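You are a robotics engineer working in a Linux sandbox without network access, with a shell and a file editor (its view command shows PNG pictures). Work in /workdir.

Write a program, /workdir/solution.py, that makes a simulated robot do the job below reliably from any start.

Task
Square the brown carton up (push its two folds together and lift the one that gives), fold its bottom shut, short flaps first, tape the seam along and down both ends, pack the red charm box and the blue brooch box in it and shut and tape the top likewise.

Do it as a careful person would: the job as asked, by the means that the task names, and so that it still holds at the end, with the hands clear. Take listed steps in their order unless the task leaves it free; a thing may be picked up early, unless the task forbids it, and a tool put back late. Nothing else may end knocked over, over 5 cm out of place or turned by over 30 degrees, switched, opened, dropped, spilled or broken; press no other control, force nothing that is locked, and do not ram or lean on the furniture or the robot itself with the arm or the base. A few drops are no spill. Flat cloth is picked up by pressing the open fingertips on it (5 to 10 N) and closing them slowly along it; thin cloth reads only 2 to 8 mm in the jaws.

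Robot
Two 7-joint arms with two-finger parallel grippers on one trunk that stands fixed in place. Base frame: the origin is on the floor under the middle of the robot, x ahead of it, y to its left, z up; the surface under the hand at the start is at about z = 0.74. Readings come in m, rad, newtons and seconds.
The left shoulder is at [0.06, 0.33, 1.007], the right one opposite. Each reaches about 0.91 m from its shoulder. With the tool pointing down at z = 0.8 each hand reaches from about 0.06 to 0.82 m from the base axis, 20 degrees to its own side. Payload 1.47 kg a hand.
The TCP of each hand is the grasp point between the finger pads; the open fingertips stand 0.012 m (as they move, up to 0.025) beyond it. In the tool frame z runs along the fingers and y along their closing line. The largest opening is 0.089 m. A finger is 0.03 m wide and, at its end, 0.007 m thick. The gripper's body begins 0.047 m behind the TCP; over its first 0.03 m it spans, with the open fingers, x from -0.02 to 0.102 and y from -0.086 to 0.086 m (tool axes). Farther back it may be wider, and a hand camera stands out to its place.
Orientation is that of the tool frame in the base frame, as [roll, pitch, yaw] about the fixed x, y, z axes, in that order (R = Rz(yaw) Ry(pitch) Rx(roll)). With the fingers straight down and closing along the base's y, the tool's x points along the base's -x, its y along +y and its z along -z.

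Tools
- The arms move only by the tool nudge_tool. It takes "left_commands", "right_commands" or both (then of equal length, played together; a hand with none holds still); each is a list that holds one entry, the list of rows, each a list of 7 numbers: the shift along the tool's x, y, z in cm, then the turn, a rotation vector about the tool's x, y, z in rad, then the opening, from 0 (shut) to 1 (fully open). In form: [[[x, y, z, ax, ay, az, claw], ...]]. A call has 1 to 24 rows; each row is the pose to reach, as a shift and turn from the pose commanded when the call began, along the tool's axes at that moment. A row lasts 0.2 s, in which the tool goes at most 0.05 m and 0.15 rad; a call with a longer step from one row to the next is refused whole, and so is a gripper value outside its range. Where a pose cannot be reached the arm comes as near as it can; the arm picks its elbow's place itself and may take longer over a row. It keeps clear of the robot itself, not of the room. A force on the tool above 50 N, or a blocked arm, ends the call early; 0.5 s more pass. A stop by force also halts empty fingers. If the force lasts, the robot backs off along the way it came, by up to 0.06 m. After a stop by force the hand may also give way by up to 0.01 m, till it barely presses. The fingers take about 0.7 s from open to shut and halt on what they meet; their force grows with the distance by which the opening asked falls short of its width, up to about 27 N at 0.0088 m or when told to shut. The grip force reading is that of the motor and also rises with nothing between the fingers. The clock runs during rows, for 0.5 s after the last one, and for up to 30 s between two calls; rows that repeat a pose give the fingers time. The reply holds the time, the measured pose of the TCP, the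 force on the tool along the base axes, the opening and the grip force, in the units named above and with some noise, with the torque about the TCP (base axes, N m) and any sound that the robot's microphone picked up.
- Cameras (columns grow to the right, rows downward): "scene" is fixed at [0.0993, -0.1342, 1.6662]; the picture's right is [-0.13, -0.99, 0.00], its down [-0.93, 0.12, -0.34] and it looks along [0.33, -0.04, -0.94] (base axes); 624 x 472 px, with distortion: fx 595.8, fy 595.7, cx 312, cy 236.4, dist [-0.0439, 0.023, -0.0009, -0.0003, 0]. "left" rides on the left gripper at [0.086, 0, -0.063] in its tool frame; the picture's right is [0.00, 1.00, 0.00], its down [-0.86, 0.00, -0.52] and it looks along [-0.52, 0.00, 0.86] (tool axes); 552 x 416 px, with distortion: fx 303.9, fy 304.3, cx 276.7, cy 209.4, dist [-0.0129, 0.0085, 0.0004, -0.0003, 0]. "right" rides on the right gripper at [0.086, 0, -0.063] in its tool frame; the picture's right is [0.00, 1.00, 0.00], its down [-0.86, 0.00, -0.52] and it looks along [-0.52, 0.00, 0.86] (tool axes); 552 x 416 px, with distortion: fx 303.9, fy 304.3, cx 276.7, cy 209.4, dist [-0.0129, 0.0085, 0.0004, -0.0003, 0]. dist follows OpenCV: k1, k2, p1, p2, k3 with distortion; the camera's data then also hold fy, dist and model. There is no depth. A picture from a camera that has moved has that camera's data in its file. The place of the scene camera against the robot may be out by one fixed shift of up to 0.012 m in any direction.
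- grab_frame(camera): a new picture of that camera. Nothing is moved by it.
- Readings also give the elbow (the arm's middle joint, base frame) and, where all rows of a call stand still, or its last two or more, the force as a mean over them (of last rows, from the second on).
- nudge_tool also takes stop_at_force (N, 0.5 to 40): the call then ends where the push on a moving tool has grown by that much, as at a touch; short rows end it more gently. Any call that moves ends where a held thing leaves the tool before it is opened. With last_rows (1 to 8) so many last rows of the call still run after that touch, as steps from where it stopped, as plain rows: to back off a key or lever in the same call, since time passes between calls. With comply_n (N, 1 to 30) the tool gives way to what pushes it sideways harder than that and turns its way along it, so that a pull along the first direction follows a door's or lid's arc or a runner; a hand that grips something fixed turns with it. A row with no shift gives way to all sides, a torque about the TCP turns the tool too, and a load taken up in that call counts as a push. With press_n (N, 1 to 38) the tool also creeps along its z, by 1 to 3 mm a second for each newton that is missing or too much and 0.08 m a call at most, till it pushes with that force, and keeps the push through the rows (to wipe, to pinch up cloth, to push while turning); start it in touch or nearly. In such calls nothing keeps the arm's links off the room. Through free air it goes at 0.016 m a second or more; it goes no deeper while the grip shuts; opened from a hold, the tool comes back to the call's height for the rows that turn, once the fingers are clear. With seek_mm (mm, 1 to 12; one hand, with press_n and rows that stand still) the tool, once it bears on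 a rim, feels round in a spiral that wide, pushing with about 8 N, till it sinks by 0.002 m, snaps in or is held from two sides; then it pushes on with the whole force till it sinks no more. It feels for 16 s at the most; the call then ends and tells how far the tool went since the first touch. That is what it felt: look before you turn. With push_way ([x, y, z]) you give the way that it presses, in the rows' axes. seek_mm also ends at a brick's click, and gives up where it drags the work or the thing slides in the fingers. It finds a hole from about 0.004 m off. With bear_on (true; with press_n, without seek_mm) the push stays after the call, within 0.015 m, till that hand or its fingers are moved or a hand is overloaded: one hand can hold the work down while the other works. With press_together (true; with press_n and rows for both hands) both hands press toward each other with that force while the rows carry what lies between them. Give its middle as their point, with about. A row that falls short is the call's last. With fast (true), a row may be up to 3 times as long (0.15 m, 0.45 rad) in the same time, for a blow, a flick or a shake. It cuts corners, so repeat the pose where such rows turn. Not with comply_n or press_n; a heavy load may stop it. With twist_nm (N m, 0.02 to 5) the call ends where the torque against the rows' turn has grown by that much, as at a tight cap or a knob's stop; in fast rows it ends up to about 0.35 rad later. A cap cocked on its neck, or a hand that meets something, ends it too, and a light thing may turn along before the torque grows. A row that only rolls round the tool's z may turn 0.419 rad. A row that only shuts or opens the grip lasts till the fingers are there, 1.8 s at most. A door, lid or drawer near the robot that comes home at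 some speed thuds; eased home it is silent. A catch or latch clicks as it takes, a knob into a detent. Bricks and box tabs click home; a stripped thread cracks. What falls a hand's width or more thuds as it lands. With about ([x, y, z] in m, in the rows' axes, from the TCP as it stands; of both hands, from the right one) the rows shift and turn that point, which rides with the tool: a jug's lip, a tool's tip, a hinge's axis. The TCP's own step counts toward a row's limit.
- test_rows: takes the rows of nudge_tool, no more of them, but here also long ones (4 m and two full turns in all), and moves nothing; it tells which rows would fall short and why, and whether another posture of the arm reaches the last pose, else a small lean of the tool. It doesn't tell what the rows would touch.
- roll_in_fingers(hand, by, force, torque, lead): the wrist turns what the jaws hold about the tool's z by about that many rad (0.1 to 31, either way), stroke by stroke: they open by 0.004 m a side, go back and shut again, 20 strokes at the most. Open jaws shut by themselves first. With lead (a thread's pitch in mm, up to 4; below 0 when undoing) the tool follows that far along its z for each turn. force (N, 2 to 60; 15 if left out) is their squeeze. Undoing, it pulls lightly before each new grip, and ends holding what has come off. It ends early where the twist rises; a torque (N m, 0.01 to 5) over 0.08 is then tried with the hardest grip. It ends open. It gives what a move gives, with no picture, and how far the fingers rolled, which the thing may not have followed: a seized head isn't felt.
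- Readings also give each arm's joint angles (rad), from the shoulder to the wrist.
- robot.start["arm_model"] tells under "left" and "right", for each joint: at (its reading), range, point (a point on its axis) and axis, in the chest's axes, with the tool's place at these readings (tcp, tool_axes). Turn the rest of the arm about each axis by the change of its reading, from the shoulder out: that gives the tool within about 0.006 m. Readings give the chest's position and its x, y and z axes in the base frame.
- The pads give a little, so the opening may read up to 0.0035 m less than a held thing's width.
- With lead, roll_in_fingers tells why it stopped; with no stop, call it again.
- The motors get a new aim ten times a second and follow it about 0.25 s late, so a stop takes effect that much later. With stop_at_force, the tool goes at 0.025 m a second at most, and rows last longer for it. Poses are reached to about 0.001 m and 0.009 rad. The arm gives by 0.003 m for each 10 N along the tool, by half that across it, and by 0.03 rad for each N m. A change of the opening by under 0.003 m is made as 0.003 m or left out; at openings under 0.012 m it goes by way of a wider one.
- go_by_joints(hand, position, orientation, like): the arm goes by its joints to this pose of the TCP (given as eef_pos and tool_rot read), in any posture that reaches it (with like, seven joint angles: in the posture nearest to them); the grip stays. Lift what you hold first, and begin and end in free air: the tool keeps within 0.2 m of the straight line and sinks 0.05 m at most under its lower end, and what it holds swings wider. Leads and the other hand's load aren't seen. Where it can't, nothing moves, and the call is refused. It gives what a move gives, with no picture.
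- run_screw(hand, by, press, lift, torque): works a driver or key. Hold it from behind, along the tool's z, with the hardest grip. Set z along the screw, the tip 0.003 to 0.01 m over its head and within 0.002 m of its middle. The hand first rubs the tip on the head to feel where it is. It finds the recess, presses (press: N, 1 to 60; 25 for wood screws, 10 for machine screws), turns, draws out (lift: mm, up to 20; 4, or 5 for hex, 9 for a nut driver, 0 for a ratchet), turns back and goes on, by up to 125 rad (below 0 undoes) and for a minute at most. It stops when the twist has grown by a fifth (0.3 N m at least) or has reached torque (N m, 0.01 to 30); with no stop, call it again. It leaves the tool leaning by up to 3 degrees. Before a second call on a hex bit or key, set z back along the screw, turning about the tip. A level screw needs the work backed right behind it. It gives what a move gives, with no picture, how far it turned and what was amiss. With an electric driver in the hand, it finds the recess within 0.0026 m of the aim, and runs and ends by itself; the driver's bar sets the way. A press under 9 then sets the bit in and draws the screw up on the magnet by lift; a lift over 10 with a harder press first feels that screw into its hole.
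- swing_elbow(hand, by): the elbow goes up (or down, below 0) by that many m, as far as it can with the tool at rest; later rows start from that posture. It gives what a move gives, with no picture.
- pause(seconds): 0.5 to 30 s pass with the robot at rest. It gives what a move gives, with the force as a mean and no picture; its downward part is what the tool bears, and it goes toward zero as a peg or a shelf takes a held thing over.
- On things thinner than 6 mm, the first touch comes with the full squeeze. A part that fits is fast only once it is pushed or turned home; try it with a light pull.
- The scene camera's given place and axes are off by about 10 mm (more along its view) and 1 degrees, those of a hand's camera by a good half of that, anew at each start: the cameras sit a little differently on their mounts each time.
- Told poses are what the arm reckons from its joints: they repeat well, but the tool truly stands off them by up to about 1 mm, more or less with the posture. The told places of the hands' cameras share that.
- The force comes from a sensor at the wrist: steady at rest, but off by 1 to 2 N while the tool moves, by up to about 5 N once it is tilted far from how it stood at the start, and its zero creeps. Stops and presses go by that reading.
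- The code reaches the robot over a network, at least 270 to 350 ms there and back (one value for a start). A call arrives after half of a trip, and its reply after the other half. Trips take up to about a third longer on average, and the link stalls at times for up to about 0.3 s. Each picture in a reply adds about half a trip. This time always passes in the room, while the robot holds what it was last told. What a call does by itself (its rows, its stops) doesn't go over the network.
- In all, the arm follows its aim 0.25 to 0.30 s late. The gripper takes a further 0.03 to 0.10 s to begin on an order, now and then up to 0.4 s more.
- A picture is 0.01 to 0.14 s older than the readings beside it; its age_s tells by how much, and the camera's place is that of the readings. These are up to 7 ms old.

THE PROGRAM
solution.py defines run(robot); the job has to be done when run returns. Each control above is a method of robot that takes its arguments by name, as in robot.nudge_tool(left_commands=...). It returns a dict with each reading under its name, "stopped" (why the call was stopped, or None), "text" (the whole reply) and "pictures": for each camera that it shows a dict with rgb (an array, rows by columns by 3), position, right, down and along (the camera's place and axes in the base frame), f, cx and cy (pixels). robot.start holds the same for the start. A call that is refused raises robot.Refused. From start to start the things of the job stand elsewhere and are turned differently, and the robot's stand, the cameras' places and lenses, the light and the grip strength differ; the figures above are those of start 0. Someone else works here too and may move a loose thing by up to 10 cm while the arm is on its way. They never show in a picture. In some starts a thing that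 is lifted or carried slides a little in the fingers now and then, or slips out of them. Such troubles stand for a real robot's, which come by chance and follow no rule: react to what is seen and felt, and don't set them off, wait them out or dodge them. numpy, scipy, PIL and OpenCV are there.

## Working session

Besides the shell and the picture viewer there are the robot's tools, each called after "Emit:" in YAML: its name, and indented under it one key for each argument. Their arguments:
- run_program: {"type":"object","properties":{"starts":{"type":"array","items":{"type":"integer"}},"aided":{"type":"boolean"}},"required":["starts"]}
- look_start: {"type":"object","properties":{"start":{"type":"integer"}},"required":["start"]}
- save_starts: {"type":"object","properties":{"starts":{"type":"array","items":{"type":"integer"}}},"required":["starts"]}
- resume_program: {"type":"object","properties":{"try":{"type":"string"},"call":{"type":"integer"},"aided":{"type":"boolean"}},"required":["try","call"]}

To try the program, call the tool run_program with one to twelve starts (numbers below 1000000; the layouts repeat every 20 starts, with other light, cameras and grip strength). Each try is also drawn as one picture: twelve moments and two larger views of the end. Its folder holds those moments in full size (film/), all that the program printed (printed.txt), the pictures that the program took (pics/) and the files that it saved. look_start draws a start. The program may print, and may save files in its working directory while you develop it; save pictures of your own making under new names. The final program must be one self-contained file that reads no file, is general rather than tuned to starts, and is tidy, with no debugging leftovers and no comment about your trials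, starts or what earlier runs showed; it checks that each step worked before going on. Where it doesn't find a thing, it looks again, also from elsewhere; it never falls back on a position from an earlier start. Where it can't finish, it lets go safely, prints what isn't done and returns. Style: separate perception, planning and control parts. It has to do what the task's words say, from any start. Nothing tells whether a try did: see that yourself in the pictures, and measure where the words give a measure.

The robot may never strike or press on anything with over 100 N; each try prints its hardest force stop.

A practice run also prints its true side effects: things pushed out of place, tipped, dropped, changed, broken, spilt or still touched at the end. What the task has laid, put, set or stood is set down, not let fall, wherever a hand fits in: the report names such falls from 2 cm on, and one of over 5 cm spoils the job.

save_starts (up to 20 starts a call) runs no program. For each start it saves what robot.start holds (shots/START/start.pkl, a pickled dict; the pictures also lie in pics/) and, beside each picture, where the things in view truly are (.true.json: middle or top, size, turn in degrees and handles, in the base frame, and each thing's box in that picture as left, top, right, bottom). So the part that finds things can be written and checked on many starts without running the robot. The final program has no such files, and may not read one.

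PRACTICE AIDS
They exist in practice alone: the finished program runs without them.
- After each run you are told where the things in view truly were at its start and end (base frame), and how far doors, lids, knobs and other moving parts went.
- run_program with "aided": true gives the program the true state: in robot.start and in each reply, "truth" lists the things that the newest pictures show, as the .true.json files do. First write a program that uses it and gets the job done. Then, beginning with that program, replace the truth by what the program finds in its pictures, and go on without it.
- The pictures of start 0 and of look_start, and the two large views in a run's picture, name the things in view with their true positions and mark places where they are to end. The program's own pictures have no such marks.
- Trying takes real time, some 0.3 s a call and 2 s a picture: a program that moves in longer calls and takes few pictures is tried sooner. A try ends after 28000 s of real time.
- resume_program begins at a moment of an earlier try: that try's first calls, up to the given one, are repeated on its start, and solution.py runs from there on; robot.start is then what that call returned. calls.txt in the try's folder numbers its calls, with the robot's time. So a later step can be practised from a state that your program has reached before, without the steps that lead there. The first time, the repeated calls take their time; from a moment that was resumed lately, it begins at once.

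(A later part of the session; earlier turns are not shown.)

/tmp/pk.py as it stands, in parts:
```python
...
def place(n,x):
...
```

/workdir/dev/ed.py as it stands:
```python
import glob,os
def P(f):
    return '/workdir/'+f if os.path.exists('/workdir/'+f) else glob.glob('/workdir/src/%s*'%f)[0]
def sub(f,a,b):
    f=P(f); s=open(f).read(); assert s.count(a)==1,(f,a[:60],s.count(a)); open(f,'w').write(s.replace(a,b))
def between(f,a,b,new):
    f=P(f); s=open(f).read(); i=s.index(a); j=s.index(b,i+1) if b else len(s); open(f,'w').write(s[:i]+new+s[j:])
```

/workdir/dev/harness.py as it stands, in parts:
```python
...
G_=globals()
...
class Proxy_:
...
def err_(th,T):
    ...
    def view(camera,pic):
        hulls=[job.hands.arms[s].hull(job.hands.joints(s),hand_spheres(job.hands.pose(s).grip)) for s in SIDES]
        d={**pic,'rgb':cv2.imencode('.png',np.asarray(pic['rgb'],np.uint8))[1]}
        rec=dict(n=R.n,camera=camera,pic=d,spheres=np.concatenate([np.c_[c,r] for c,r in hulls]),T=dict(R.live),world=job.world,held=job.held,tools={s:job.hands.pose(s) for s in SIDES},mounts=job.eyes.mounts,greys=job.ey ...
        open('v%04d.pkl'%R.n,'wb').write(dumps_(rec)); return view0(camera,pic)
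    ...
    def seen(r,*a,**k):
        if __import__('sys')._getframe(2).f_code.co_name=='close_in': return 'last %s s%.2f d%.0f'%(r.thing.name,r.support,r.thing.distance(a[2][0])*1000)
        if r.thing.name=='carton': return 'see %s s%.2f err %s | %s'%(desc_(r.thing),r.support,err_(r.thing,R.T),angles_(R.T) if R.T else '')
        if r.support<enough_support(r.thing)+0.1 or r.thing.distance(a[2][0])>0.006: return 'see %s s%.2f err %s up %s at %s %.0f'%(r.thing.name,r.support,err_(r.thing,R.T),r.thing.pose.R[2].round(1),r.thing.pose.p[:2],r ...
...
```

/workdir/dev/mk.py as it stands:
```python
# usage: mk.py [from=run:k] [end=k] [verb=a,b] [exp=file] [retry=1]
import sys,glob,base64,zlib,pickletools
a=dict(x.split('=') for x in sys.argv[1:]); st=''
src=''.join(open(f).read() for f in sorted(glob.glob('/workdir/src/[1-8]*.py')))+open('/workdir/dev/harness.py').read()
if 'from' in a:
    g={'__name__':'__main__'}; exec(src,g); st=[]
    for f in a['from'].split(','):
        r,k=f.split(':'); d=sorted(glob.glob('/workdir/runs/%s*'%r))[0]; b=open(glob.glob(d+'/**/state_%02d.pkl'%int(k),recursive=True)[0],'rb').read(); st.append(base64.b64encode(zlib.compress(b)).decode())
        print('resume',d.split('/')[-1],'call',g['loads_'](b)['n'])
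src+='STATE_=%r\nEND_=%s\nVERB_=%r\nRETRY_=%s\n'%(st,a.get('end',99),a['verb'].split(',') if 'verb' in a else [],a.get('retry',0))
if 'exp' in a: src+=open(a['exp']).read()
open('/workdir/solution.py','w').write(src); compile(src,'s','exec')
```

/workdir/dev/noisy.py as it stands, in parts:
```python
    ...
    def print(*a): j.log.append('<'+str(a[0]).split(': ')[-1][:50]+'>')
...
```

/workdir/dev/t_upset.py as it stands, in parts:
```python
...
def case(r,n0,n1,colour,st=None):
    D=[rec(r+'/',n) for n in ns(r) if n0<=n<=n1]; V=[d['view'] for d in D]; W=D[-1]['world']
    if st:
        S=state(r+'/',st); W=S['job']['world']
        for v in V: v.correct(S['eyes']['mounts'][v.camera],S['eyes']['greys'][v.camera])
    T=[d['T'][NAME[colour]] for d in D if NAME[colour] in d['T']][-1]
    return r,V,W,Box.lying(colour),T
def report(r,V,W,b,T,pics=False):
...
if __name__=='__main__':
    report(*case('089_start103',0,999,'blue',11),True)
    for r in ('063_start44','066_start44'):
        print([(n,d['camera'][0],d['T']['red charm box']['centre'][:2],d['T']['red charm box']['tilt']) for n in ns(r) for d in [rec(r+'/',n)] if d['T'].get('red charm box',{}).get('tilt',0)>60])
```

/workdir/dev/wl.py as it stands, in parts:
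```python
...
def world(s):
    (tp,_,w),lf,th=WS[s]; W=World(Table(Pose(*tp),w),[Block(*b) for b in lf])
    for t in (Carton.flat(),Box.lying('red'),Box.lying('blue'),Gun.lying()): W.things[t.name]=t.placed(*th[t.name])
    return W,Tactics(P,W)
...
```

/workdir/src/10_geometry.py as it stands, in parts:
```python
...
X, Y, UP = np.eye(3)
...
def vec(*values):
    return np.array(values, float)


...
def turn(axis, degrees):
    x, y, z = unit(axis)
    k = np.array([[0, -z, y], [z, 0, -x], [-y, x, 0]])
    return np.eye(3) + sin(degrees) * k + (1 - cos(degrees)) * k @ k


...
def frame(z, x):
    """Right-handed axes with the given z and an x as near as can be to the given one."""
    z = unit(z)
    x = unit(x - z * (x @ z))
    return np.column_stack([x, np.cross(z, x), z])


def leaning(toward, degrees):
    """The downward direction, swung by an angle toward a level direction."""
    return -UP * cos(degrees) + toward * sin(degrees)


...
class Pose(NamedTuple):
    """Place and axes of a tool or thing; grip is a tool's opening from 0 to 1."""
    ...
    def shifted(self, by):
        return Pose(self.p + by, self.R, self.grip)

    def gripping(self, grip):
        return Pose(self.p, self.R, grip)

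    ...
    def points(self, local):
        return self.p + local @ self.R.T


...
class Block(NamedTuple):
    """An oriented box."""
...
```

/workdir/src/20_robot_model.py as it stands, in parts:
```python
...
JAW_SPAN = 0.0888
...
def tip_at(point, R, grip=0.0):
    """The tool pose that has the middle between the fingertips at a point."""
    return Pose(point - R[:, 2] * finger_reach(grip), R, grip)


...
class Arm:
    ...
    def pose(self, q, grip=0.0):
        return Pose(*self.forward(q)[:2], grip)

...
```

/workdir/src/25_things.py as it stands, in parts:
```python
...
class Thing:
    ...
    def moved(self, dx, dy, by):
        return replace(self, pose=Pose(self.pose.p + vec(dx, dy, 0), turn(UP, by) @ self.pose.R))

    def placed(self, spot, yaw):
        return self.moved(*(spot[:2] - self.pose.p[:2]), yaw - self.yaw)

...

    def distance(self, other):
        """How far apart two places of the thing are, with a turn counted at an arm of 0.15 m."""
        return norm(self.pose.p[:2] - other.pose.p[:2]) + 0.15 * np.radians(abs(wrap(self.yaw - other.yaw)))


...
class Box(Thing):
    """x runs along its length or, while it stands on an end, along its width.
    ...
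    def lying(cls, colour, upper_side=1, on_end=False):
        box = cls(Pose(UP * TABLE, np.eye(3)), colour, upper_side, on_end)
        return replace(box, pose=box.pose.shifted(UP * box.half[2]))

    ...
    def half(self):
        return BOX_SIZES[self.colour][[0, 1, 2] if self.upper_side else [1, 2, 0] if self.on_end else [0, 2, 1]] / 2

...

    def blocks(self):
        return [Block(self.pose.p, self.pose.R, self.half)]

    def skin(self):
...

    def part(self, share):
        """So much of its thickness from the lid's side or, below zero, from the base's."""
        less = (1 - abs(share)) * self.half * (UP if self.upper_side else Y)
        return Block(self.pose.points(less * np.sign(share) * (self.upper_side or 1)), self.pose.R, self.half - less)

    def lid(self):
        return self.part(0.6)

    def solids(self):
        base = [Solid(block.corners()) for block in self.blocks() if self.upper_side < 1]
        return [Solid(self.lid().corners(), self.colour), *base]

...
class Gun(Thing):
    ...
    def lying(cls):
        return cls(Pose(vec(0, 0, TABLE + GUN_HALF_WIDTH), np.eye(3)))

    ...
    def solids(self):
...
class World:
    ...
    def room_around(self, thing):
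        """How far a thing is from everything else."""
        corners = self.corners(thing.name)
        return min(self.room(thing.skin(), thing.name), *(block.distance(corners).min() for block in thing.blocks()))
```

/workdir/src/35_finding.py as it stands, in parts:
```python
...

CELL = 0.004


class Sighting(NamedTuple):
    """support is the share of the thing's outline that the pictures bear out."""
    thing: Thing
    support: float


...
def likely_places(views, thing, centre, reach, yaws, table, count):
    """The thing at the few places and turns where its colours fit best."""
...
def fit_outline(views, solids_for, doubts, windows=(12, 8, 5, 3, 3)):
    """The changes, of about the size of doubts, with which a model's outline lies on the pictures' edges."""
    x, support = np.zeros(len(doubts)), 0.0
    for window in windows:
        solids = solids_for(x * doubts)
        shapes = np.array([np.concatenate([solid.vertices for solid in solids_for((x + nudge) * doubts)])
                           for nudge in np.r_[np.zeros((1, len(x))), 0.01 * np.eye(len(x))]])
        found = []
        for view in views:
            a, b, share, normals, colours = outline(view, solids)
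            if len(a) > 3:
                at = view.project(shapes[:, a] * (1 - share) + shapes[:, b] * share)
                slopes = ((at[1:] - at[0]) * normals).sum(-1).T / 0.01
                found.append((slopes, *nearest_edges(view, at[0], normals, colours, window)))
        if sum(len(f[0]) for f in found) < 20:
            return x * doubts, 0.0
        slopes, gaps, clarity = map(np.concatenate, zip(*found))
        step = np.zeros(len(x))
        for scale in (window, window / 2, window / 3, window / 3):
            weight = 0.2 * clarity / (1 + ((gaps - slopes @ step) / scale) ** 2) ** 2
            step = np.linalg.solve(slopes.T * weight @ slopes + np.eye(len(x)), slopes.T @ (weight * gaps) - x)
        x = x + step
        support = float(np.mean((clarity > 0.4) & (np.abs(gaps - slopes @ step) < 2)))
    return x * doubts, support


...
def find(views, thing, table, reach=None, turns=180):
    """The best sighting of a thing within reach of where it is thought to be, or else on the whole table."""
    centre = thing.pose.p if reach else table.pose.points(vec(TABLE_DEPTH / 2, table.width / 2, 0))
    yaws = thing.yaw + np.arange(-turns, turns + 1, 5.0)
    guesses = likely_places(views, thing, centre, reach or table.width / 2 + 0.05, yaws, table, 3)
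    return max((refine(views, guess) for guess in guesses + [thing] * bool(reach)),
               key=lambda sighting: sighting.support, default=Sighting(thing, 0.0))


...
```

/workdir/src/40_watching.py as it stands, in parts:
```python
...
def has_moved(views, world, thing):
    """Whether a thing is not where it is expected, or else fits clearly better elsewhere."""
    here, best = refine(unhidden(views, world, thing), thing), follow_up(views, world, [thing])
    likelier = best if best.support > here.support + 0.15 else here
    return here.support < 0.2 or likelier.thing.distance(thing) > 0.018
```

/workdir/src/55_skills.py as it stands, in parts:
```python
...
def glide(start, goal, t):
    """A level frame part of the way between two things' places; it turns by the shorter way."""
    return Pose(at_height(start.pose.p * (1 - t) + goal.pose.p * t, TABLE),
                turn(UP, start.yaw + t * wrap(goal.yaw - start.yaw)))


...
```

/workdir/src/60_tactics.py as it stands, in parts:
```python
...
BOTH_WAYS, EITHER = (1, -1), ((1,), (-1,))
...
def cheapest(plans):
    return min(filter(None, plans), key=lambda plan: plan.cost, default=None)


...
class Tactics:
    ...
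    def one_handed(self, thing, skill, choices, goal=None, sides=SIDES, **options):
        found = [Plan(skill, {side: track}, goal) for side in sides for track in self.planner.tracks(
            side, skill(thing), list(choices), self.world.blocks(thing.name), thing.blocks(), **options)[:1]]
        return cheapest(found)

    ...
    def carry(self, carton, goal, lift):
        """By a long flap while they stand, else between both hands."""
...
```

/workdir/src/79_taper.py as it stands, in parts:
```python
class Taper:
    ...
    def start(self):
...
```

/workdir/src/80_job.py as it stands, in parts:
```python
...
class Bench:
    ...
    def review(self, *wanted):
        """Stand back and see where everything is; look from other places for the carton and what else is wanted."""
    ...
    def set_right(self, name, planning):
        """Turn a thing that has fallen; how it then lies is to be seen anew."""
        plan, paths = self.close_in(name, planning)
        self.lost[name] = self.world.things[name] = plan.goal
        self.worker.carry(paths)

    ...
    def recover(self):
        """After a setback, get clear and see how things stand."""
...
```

View /workdir/view/a.png

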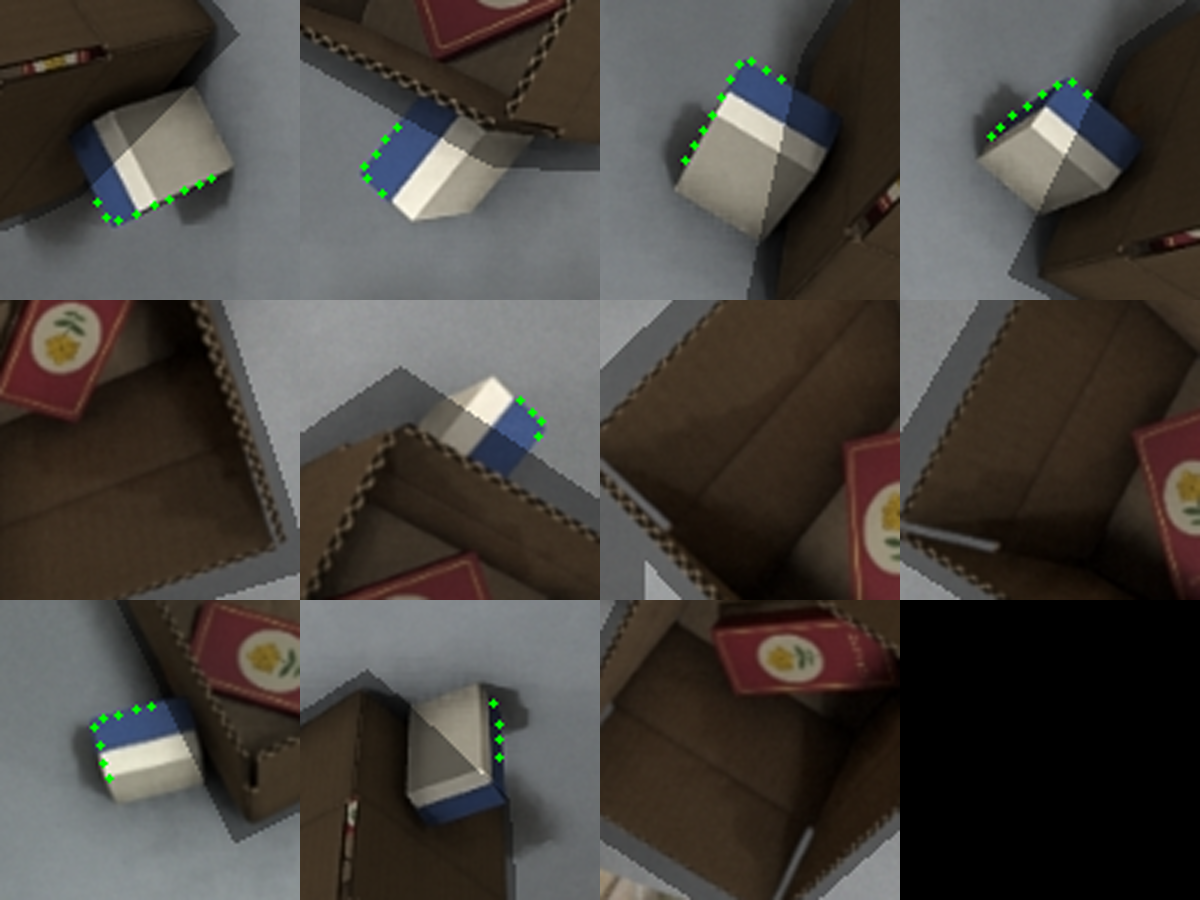

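```bash
cd /workdir && cat > /tmp/e.py <<'EOF'
exec(open('/workdir/dev/ed.py').read())
sub('25','''    def distance(self, other):
        """How far apart''','''    def lookalikes(self):
        """The ways of lying that its marks do not tell apart."""
        return [self]

    def distance(self, other):
        """How far apart''')
between('25','    def part(self, share):','    def solids(self):','''    def lid(self):
        less = 0.4 * self.half * (UP if self.upper_side else Y)
        return Block(self.pose.points(less * (self.upper_side or 1)), self.pose.R, self.half - less)

''')
sub('25','''    def blocks(self):
        return [Block(self.pose.p, self.pose.R, self.half)]
''','''    def lookalikes(self):
        return [self] if self.upper_side else [self, self.placed(2 * self.lid().centre - self.pose.p, self.yaw + 180)]

    def blocks(self):
        return [Block(self.pose.p, self.pose.R, self.half)]
''')
sub('35','''    guesses = likely_places(views, thing, centre, reach or table.width / 2 + 0.05, yaws, table, 3)
''','''    places = likely_places(views, thing, centre, reach or table.width / 2 + 0.05, yaws, table, 3)
    guesses = [guess for place in places for guess in place.lookalikes()]
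''')
EOF
python3 /tmp/e.py; cat > /tmp/t.py <<'EOF'
__name__='x'; exec(open('/workdir/dev/t_upset.py').read())
report(*case('089_start103',0,999,'blue',11))
report(*case('063_start44',424,463,'red'),True)
report(*case('063_start44',461,463,'red'))
report(*case('063_start44',467,468,'red'))
report(*case('063_start44',471,472,'red'))
report(*case('066_start44',580,582,'red'))
EOF
python3 /tmp/t.py
```

```text
089_start103 11 [0.538, -0.078, 0.782] 50.0 90
   1 False s0.05 [ 16.  11. -25.] 89
   -1 False s0.13 [ 78.   3. -25.] -149
   0 False s0.14 [ 23.  15. -15.] -126 | twin s0.10 [ 44.  -0. -15.] 53
   0 True s0.69 [-1.  0.  0.] -133 | twin s0.25 [ 25. -24.   0.] 47
063_start44 11 [0.672, 0.212, 0.766] 92.0 90
   1 False s0.32 [  1. -24. -11.] -178
   -1 False s0.42 [  5.  11. -11.] -178
   0 False s0.95 [3. 1. 0.] -178 | twin s0.89 [  3. -13.   0.] 2
   0 True s0.58 [-30.  -0.  34.] -180 | twin s0.51 [-29. -14.  34.] 3
063_start44 3 [0.672, 0.212, 0.766] 92.0 90
   1 False s0.26 [  1. -24. -11.] 2
   -1 False s0.35 [  4.  11. -11.] 2
   0 False s1.00 [3. 0. 0.] -178 | twin s0.63 [  3. -13.   0.] 2
   0 True s0.51 [-30.  -1.  34.] -178 | twin s0.41 [-30. -15.  34.] 2
063_start44 2 [0.672, 0.212, 0.766] 92.0 90
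   1 False s0.32 [ -4. -22. -11.] -21
   -1 False s0.60 [ 15.  13. -11.] 2
   0 False s1.00 [-1.  1.  0.] -178 | twin s1.00 [ -0. -12.   0.] 3
   0 True s0.25 [-73. -69.  34.] 67 | twin s0.00 [-84. -64.  34.] -113
063_start44 2 [0.672, 0.212, 0.766] 92.0 90
   1 False s0.35 [ 46. -57. -11.] -89
   -1 False s0.00 [ 51. -62. -11.] -90
   0 False s0.00 [  3. -14.   0.] 5 | twin s0.00 [ 2. -2.  0.] -175
   0 True s0.00 [  3. -14.  34.] 0 | twin s0.00 [ 3. -2. 34.] 180
066_start44 3 [0.531, 0.101, 0.766] -53.0 90
   1 False s0.29 [  0.   7. -11.] -144
   -1 False s0.57 [ 25. -26. -11.] -143
   0 False s0.86 [2. 1. 0.] -143 | twin s0.69 [ 16. -19.   0.] 37
   0 True s0.00 [-32.  -7.  34.] -145 | twin s0.00 [-26. -17.  34.] 35
```

View /workdir/view/a.png

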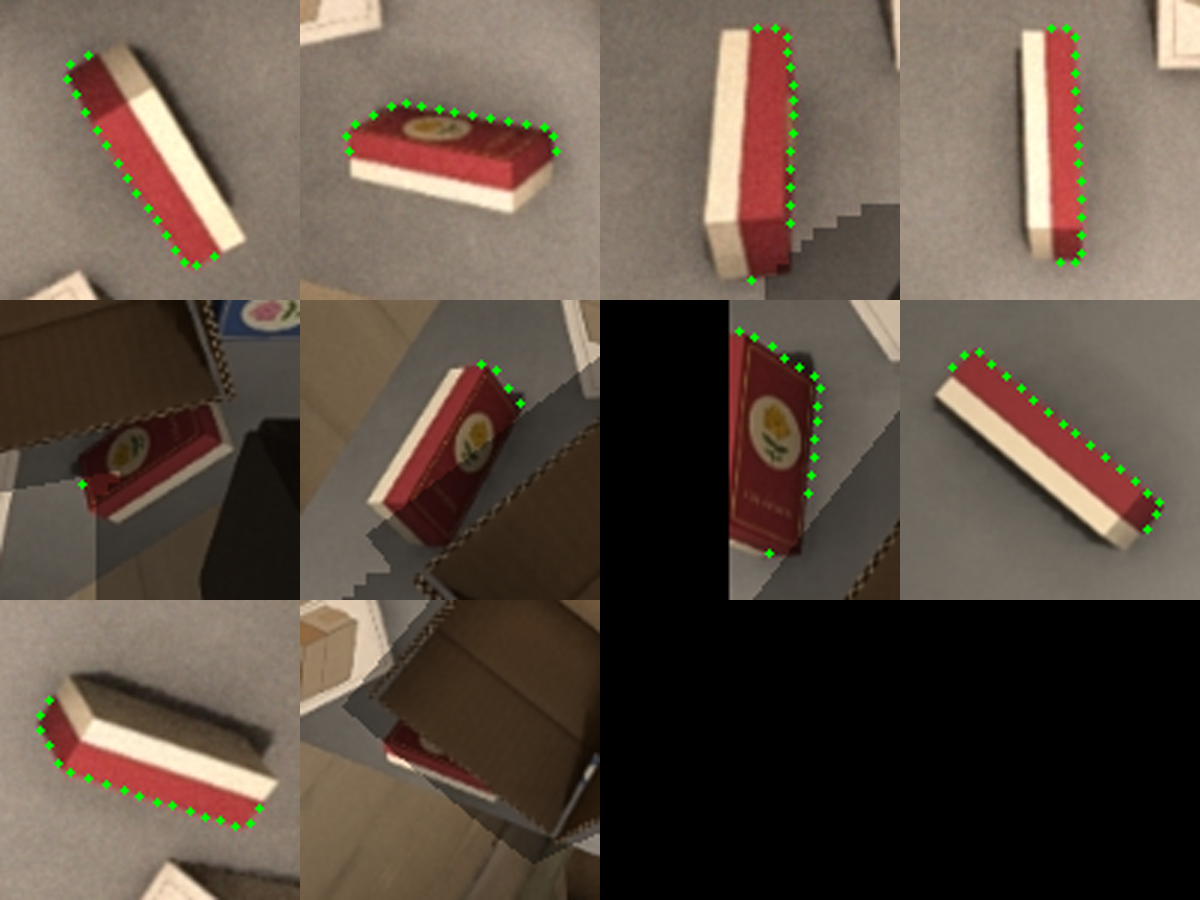

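```bash
cd /workdir && cat > /tmp/e.py <<'EOF'
exec(open('/workdir/dev/ed.py').read())
sub('35','''CELL = 0.004
''','''CELL = 0.004
HIDDEN = 0.2
''')
sub('35','''    """support is the share of the thing's outline that the pictures bear out."""''','''    """support is the share of the thing's outline that the pictures bear out, or HIDDEN if too little is in view."""''')
sub('35','''            return x * doubts, 0.0
''','''            return x * doubts, HIDDEN
''')
sub('40','here.support < 0.2 or','here.support < HIDDEN or')
EOF
python3 /tmp/e.py; grep -n "support" src/[5-8]*.py; python3 dev/mk.py from=089_start103:11 retry=1 verb=carry,down; tail -2 runs/089_start103/calls.txt
```

```text
src/80_job.py:111:            clear = believed(sighting) or confirmed and sighting.support > 0.6 * enough_support(thing)
src/80_job.py:158:        if sighting.support < 0.3 or thing.upper_side < 1:
src/80_job.py:278:        if sighting.support < 0.4 or sighting.thing.distance(self.carton) > 0.015:
resume 089_start103 call 512
511 906.9 s grab_frame
512 907.4 s grab_frame
```

Emit:
resume_program:
  try: "089_start103"
  call: 512
  aided: true

```text
start 103: the program ran to its end; ended at 908 s after 0 calls; force stops 0; side effects: order brooch was dropped, not set down; blue brooch box was let fall 18 cm into its place; picture: runs/090_start103/film.png
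truly, at the start (base frame, m): brown carton middle [0.545, -0.128, 0.742], turned -96.0 degrees; red charm box middle [0.623, 0.004, 0.755], turned -94.0 degrees; brown carton inside top [0.501, -0.124, 0.818], turned -96.0 degrees; blue brooch box middle [0.608, 0.129, 0.757], turned 67.0 degrees; brown carton left bottom flap middle [0.463, -0.09, 0.748], turned to 0.0 degrees (shut 90.0, open 0.0); brown carton back bottom flap middle [0.442, -0.269, 0.751], turned to 0.0 degrees (shut 90.0, open 0.0); brown carton left wall middle [0.548, -0.098, 0.748], turned to 2.0 degrees (shut 90.0, open 0.0); brown carton front bottom flap middle [0.457, -0.119, 0.742], turned to 0.0 degrees (shut 90.0, open 0.0); brown carton back wall middle [0.53, -0.277, 0.751], turned to 178.0 degrees (shut 90.0, open 0.0); brown carton left top flap middle [0.632, -0.106, 0.748], turned to 0.0 degrees (shut 90.0, open 0.0); brown carton back top flap middle [0.619, -0.286, 0.751], turned to 0.0 degrees (shut 90.0, open 0.0); brown carton front top flap middle [0.633, -0.137, 0.742], turned to 0.0 degrees (shut 90.0, open 0.0); red tape gun middle [0.543, -0.492, 0.769], turned -1.0 degrees
truly, at the end (base frame, m): brown carton middle [0.421, -0.177, 0.792], turned 61.0 degrees; red charm box middle [0.503, -0.168, 0.762], turned -71.0 degrees; brown carton inside top [0.489, -0.213, 0.748], turned 61.0 degrees; blue brooch box middle [0.538, -0.078, 0.782], turned 50.0 degrees; brown carton left top flap middle [0.439, -0.304, 0.877], turned to 0.0 degrees (shut 90.0, open 0.0); brown carton front top flap middle [0.422, -0.177, 0.881], turned to 0.6 degrees (shut 90.0, open 0.0); brown carton back top flap middle [0.559, -0.244, 0.881], turned to 0.1 degrees (shut 90.0, open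 0.0); brown carton left wall middle [0.439, -0.304, 0.792], turned to 87.4 degrees (shut 90.0, open 0.0)
truly, parts that move: brown carton left bottom flap turns from 90 (shut) to 0 (open) degrees: 0 at the start, 0 to 89.9 on the way, 89.9 at the end; brown carton back bottom flap turns from 90 (shut) to 0 (open) degrees: 0 at the start, 0 to 90.2 on the way, 90.2 at the end; brown carton left wall turns from 90 (shut) to 0 (open) degrees: 2 at the start, 2 to 87.4 on the way, 87.4 at the end; brown carton front bottom flap turns from 90 (shut) to 0 (open) degrees: 0 at the start, 0 to 90.2 on the way, 90.2 at the end; brown carton back wall turns from 90 (shut) to 0 (open) degrees: 178 at the start, 92.6 to 178 on the way, 92.6 at the end; brown carton left top flap turns from 90 (shut) to 0 (open) degrees: 0 at the start, 0 to 0 on the way, 0 at the end; brown carton back top flap turns from 90 (shut) to 0 (open) degrees: 0 at the start, 0 to 0.1 on the way, 0.1 at the end; brown carton front top flap turns from 90 (shut) to 0 (open) degrees: 0 at the start, 0 to 0.6 on the way, 0.6 at the end
FAIL #512 Traceback (most recent call last):
  File "solution.py", line 2952, in run
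    if not job.attempt(name,step): job.give_up(); break
           ~~~~~~~~~~~^^^^^^^^^^^
  File "solution.py", line 2802, in attempt
    step()
    ~~~~^^
  File "solution.py", line 2758, in pack
    if box.name not in self.lost or not self.is_inside(box):
                                        ~~~~~~~~~~~~~~^^^^^
  File "solution.py", line 2739, in is_inside
    if shows_inside(self.views, self.carton, box):
       ~~~~~~~~~~~~^^^^^^^^^^^^^^^^^^^^^^^^^^^^^^
  File "solution.py", line 1104, in shows_inside
 
end #512 t=907 real 0
```

```bash
cd /workdir && echo "def PRE_(job,R): job.recover()" > exp/recover.py; python3 dev/mk.py from=089_start103:11 retry=1 verb=carry,down exp=exp/recover.py
```

```text
resume 089_start103 call 512
```

Emit:
resume_program:
  try: "089_start103"
  call: 512
  aided: true

```text
start 103: the program ran to its end; ended at 1464 s after 305 calls; force stops 0; side effects: none; picture: runs/091_start103/film.png
truly, at the start (base frame, m): brown carton middle [0.545, -0.128, 0.742], turned -96.0 degrees; red charm box middle [0.623, 0.004, 0.755], turned -94.0 degrees; brown carton inside top [0.501, -0.124, 0.818], turned -96.0 degrees; blue brooch box middle [0.608, 0.129, 0.757], turned 67.0 degrees; brown carton left bottom flap middle [0.463, -0.09, 0.748], turned to 0.0 degrees (shut 90.0, open 0.0); brown carton back bottom flap middle [0.442, -0.269, 0.751], turned to 0.0 degrees (shut 90.0, open 0.0); brown carton left wall middle [0.548, -0.098, 0.748], turned to 2.0 degrees (shut 90.0, open 0.0); brown carton front bottom flap middle [0.457, -0.119, 0.742], turned to 0.0 degrees (shut 90.0, open 0.0); brown carton back wall middle [0.53, -0.277, 0.751], turned to 178.0 degrees (shut 90.0, open 0.0); brown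 carton left top flap middle [0.632, -0.106, 0.748], turned to 0.0 degrees (shut 90.0, open 0.0); brown carton back top flap middle [0.619, -0.286, 0.751], turned to 0.0 degrees (shut 90.0, open 0.0); brown carton front top flap middle [0.633, -0.137, 0.742], turned to 0.0 degrees (shut 90.0, open 0.0); red tape gun middle [0.543, -0.492, 0.769], turned -1.0 degrees
truly, at the end (base frame, m): brown carton middle [0.533, -0.315, 0.792], turned -164.0 degrees; brown carton right top flap middle [0.442, -0.26, 0.839], turned to 89.9 degrees (shut 90.0, open 0.0); brown carton front top flap middle [0.523, -0.279, 0.843], turned to 90.2 degrees (shut 90.0, open 0.0)
truly, parts that move: brown carton left bottom flap turns from 90 (shut) to 0 (open) degrees: 0 at the start, 0 to 89.9 on the way, 89.7 at the end; brown carton back bottom flap turns from 90 (shut) to 0 (open) degrees: 0 at the start, 0 to 90.2 on the way, 90.1 at the end; brown carton left wall turns from 90 (shut) to 0 (open) degrees: 2 at the start, 2 to 87.4 on the way, 87.4 at the end; brown carton front bottom flap turns from 90 (shut) to 0 (open) degrees: 0 at the start, 0 to 90.2 on the way, 90 at the end; brown carton back wall turns from 90 (shut) to 0 (open) degrees: 178 at the start, 92.6 to 178 on the way, 92.6 at the end; brown carton left top flap turns from 90 (shut) to 0 (open) degrees: 0 at the start, 0 to 129.5 on the way, 89.9 at the end; brown carton back top flap turns from 90 (shut) to 0 (open) degrees: 0 at the start, -1.9 to 90.4 on the way, 90.2 at the end; brown carton front top flap turns from 90 (shut) to 0 (open) degrees: 0 at the start, 0 to 90.3 on the way, 90.2 at the end
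end #817 t=1462 real 786
```

```bash
cd /workdir && head -40 runs/091_start103/log.txt | cut -c1-170
```

```text
   #515 see 490,-211,61 sk87 3,3,1,3 s0.87 err 0,-0,2/0.4 | sk87  @421,-177
   #515 see blue box s0.28 err -8,9,-25/3.9 up [0. 0. 1.] at [ 0.53  -0.069] -36
[11] pack the blue box #515 t=907 real 3 cpu 1
   #525 see 490,-211,61 sk87 3,3,1,3 s0.88 err -0,-0,2/0.5 | sk87 B90,90,90,90 @421,-177
   #525 see blue box s0.21 err 54,-30,-25/10.5 up [0. 0. 1.] at [ 0.592 -0.108] -30
   #566 see 490,-210,61 sk87 2,2,1,3 s0.88 err -0,0,2/0.4 | sk87 B90,90,90,90 @421,-177
   #566 see blue box s0.69 err -1,0,0/87.3 up [0. 0. 1.] at [ 0.537 -0.078] -133
   #573 at carton cost 0.25 {'r': (-1, 1)} err 0,0,2/0.4 -> 438,-328,77 sk87 2,2,1,3
   #576 see 492,-209,61 sk87 2,1,1,3 s0.96 err 2,1,2/0.2 | sk87 B90,90,90,90 @421,-177
     #578 carry r F[-0.3  0.5 -0.8] e[ 0. -0.  0.] o3.5 sk87 B90,90,90,90 T0,0,1,-2 @365,-314
     #579 down r F[-0.7  0.   0.7] e[-0.  0.  1.] o3.5 sk87 B90,90,90,90 @362,-313
   #588 see 438,-327,77 sk87 2,3,1,2 s0.91 err -0,-1,2/0.1 | sk87 B90,90,90,90 @362,-313
   #593 at blue box cost 0.74 {'r': (1, 30)} err -2,2,0/88.9 
   #596 see blue box s0.84 err -1,2,0/85.0 up [0. 0. 1.] at [ 0.537 -0.076] -135
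     #598 carry r F[-0.5  0.7  0. ] e[0. 1. 0.] o54.2 sk87 B90,90,90,90 @362,-313
     #599 down r F[-0.4  0.7  0. ] e[-0. -0.  0.] o54.2 sk87 B90,90,90,90 @362,-313
   #607 see 438,-327,77 sk87 2,4,1,2 s0.90 err 0,-1,2/0.1 | sk87 B90,90,90,90 @362,-313
   #612 at blue box cost 0.29 {'r': (-1,)} err -1,-0,0/-0.2 
   #625 at carton cost 0.41 {'r': (1, -1)} err -0,-1,2/0.1 
   #626 held blue box s0.97 d [-1.  0. -5.] [ 0.   2.7 -0. ] err -1,-2,-2/-0.5
   #629 nudge_tool stopped in row 12 (right hand): the force on the tool changed by as mu
   #637 see 438,-327,77 sk87 2,4,1,2 s0.90 err -0,-1,2/0.2 | sk87 B90,90,90,90 @362,-313
[12] fold the top's short flaps #637 t=1137 real 325 cpu 136
   #646 at carton cost 0.61 {'l': (1,), 'r': (-1,)} err 0,-1,2/0.3 
   #650 see 438,-327,77 sk87 2,4,1,1 s0.77 err 1,-1,2/0.3 | sk87 B90,90,90,90 @362,-313
   #661 see 439,-327,77 sk87 70,70,1,1 s0.92 err -0,-1,2/-0.2 | sk87 B90,90,90,90 T67,66,0,0 @363,-312
[13] fold the top's long flaps #661 t=1177 real 376 cpu 137
   #666 at carton cost 0.22 {'r': (-1, -1)} err -0,-1,2/-0.1 -> 507,-244,-163 sk87 70,70,1,1
   #669 see 438,-325,77 sk87 70,70,-0,0 s0.91 err -0,0,2/-0.1 | sk87 B90,90,90,90 T67,66,0,0 @363,-312
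     #671 carry r F[-0.3  0.1 -1.6] e[ 0. -0. -0.] o3.5 sk87 B90,90,90,90 T67,66,0,-2 @532,-315
     #672 down r F[-0.6  1.1 -0.4] e[0. 1. 0.] o3.5 sk87 B90,90,90,90 T67,66,0,0 @532,-316
   #680 see 507,-243,-164 sk87 70,70,5,2 s0.94 err 0,1,2/-0.5 | sk87 B90,90,90,90 T67,66,0,0 @532,-316
   #687 at carton cost 0.56 {'l': (-1,), 'r': (1,)} err -1,0,2/-0.4 
   #691 see 507,-243,-164 sk88 70,69,1,2 s0.82 err -1,0,2/-0.6 | sk87 B90,90,90,90 T67,66,0,0 @532,-316
   #703 see 506,-242,-163 sk88 90,90,49,47 s0.95 err -1,1,2/-0.4 | sk87 B90,90,90,90 T89,89,45,52 @532,-316
[14] take the tape gun #703 t=1264 real 485 cpu 147
   #710 at tape gun cost 0.65 {'r': ()} err -1,2,0/1.2 
[15] tape the top #715 t=1285 real 506 cpu 148
   #730 held tape gun s0.66 d [  5.   0. -23.] [-0.   4.8 -0. ] err -0,1,-2/-10.0
     #737 bear l 10.2/12.0 in 4 by 6 o61.2 
```

View /workdir/runs/091_start103/film.png

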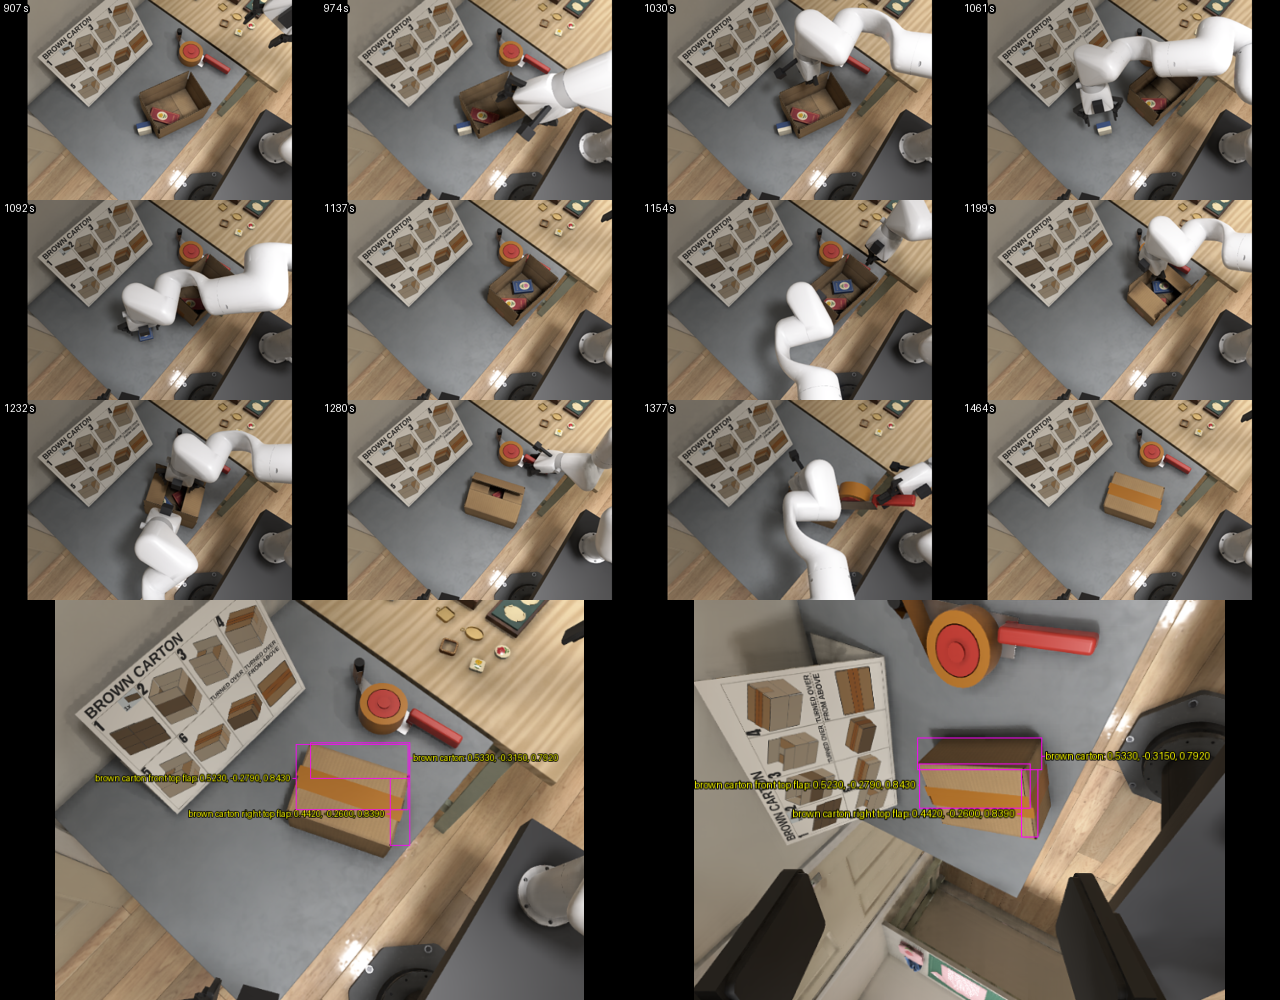

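```bash
cd /workdir && cat > exp/upset2.py <<'EOF'
def PRE_(job,R):
    pack0=job.pack; done=set(); v=int(round(R.start['left_eef_pos'][0]*1e4))%4
    want=dict(zip(('red','blue'),(('end','side'),('side','down'),('down','end'),('side','side'))[v])); print('Could: variant',want)
    def tr(c): return {k:v for k,v in R.T[{'red':'red charm box','blue':'blue brooch box'}[c]].items() if k in('centre','yaw','tilt')}
    def tilt(a,b,half,camera,lean):
        grip=2*half[0]/JAW_SPAN
        grasp=tip_at(vec(0,*np.maximum(0.002,half[1:]-0.022)),frame(leaning(-Y,lean),Y*camera),grip)
        def hand(t,lift=0.0):
            Rr=turn(X,90*t); return glide(a,b,t).carry(Pose(UP*(np.abs(Rr[2])@half+lift),Rr)).carry(grasp).gripping(grip-0.004/JAW_SPAN)
        ar,fr=hand(0).gripping(1.0),hand(1).gripping(1.0)
        return dict(hover=[ar.shifted(UP*0.08)],near=[ar],carry=[hand(t,0.01) for t in np.linspace(0,1,9)],down=[hand(1)],release=[fr],leave=[fr.shifted(UP*0.08)])
    def planning(turns,order,goal):
        def plan(box):
            T=job.tactics; P=[]
            for tu in turns:
                for by in (0,40,-40,80,-80):
                    there=box.moved(0,0,tu+by); g=goal(there)
                    if job.world.room_around(g)>0.01: P.append(T.one_handed(box,lambda seen,tu=tu,there=there:partial(tilt,seen.moved(0,0,tu),there,seen.half[order]),list(itertools.product(BOTH_WAYS,(30,45,60))),g,seeds=8))
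            return cheapest(P)
        return plan
    def upset(c):
        n=c+' box'
        job.set_right(n,planning((90,-90),[1,0,2],lambda t:Box.lying(c,0,True).placed(t.pose.p,t.yaw+180))); job.review(n); print('STOOD',tr(c),job.world.things[n].on_end,err_(job.world.things[n],R.T))
        if want[c]=='down': job.set_right(n,planning((180,),[0,1,2],lambda t:Box.lying(c,-1).placed(t.pose.p,t.yaw+90)))
        if want[c]=='side': job.set_right(n,planning((90,-90),[1,0,2],lambda t:Box.lying(c,0).placed(t.pose.p,t.yaw+90)))
    def pack(c):
        if c not in done:
            done.add(c); n=c+' box'; old=job.world.things[n]; upset(c)
            del job.world.things[n]; job.lost[n]=old; job.recover(); print('UPSET #%d'%R.n,c,want[c],tr(c))
        return pack0(c)
    job.pack=pack
    f0=G_['follow_up']
    def fu(*a,**k):
        r=f0(*a,**k); t=r.thing
        if isinstance(t,Box) and t.colour in done: print('      box',t.colour,t.upper_side,t.on_end,'s%.2f'%r.support,err_(t,R.T))
        return r
    G_['follow_up']=fu
EOF
python3 dev/mk.py retry=1 exp=exp/upset2.py
```

```text
(no output)
```

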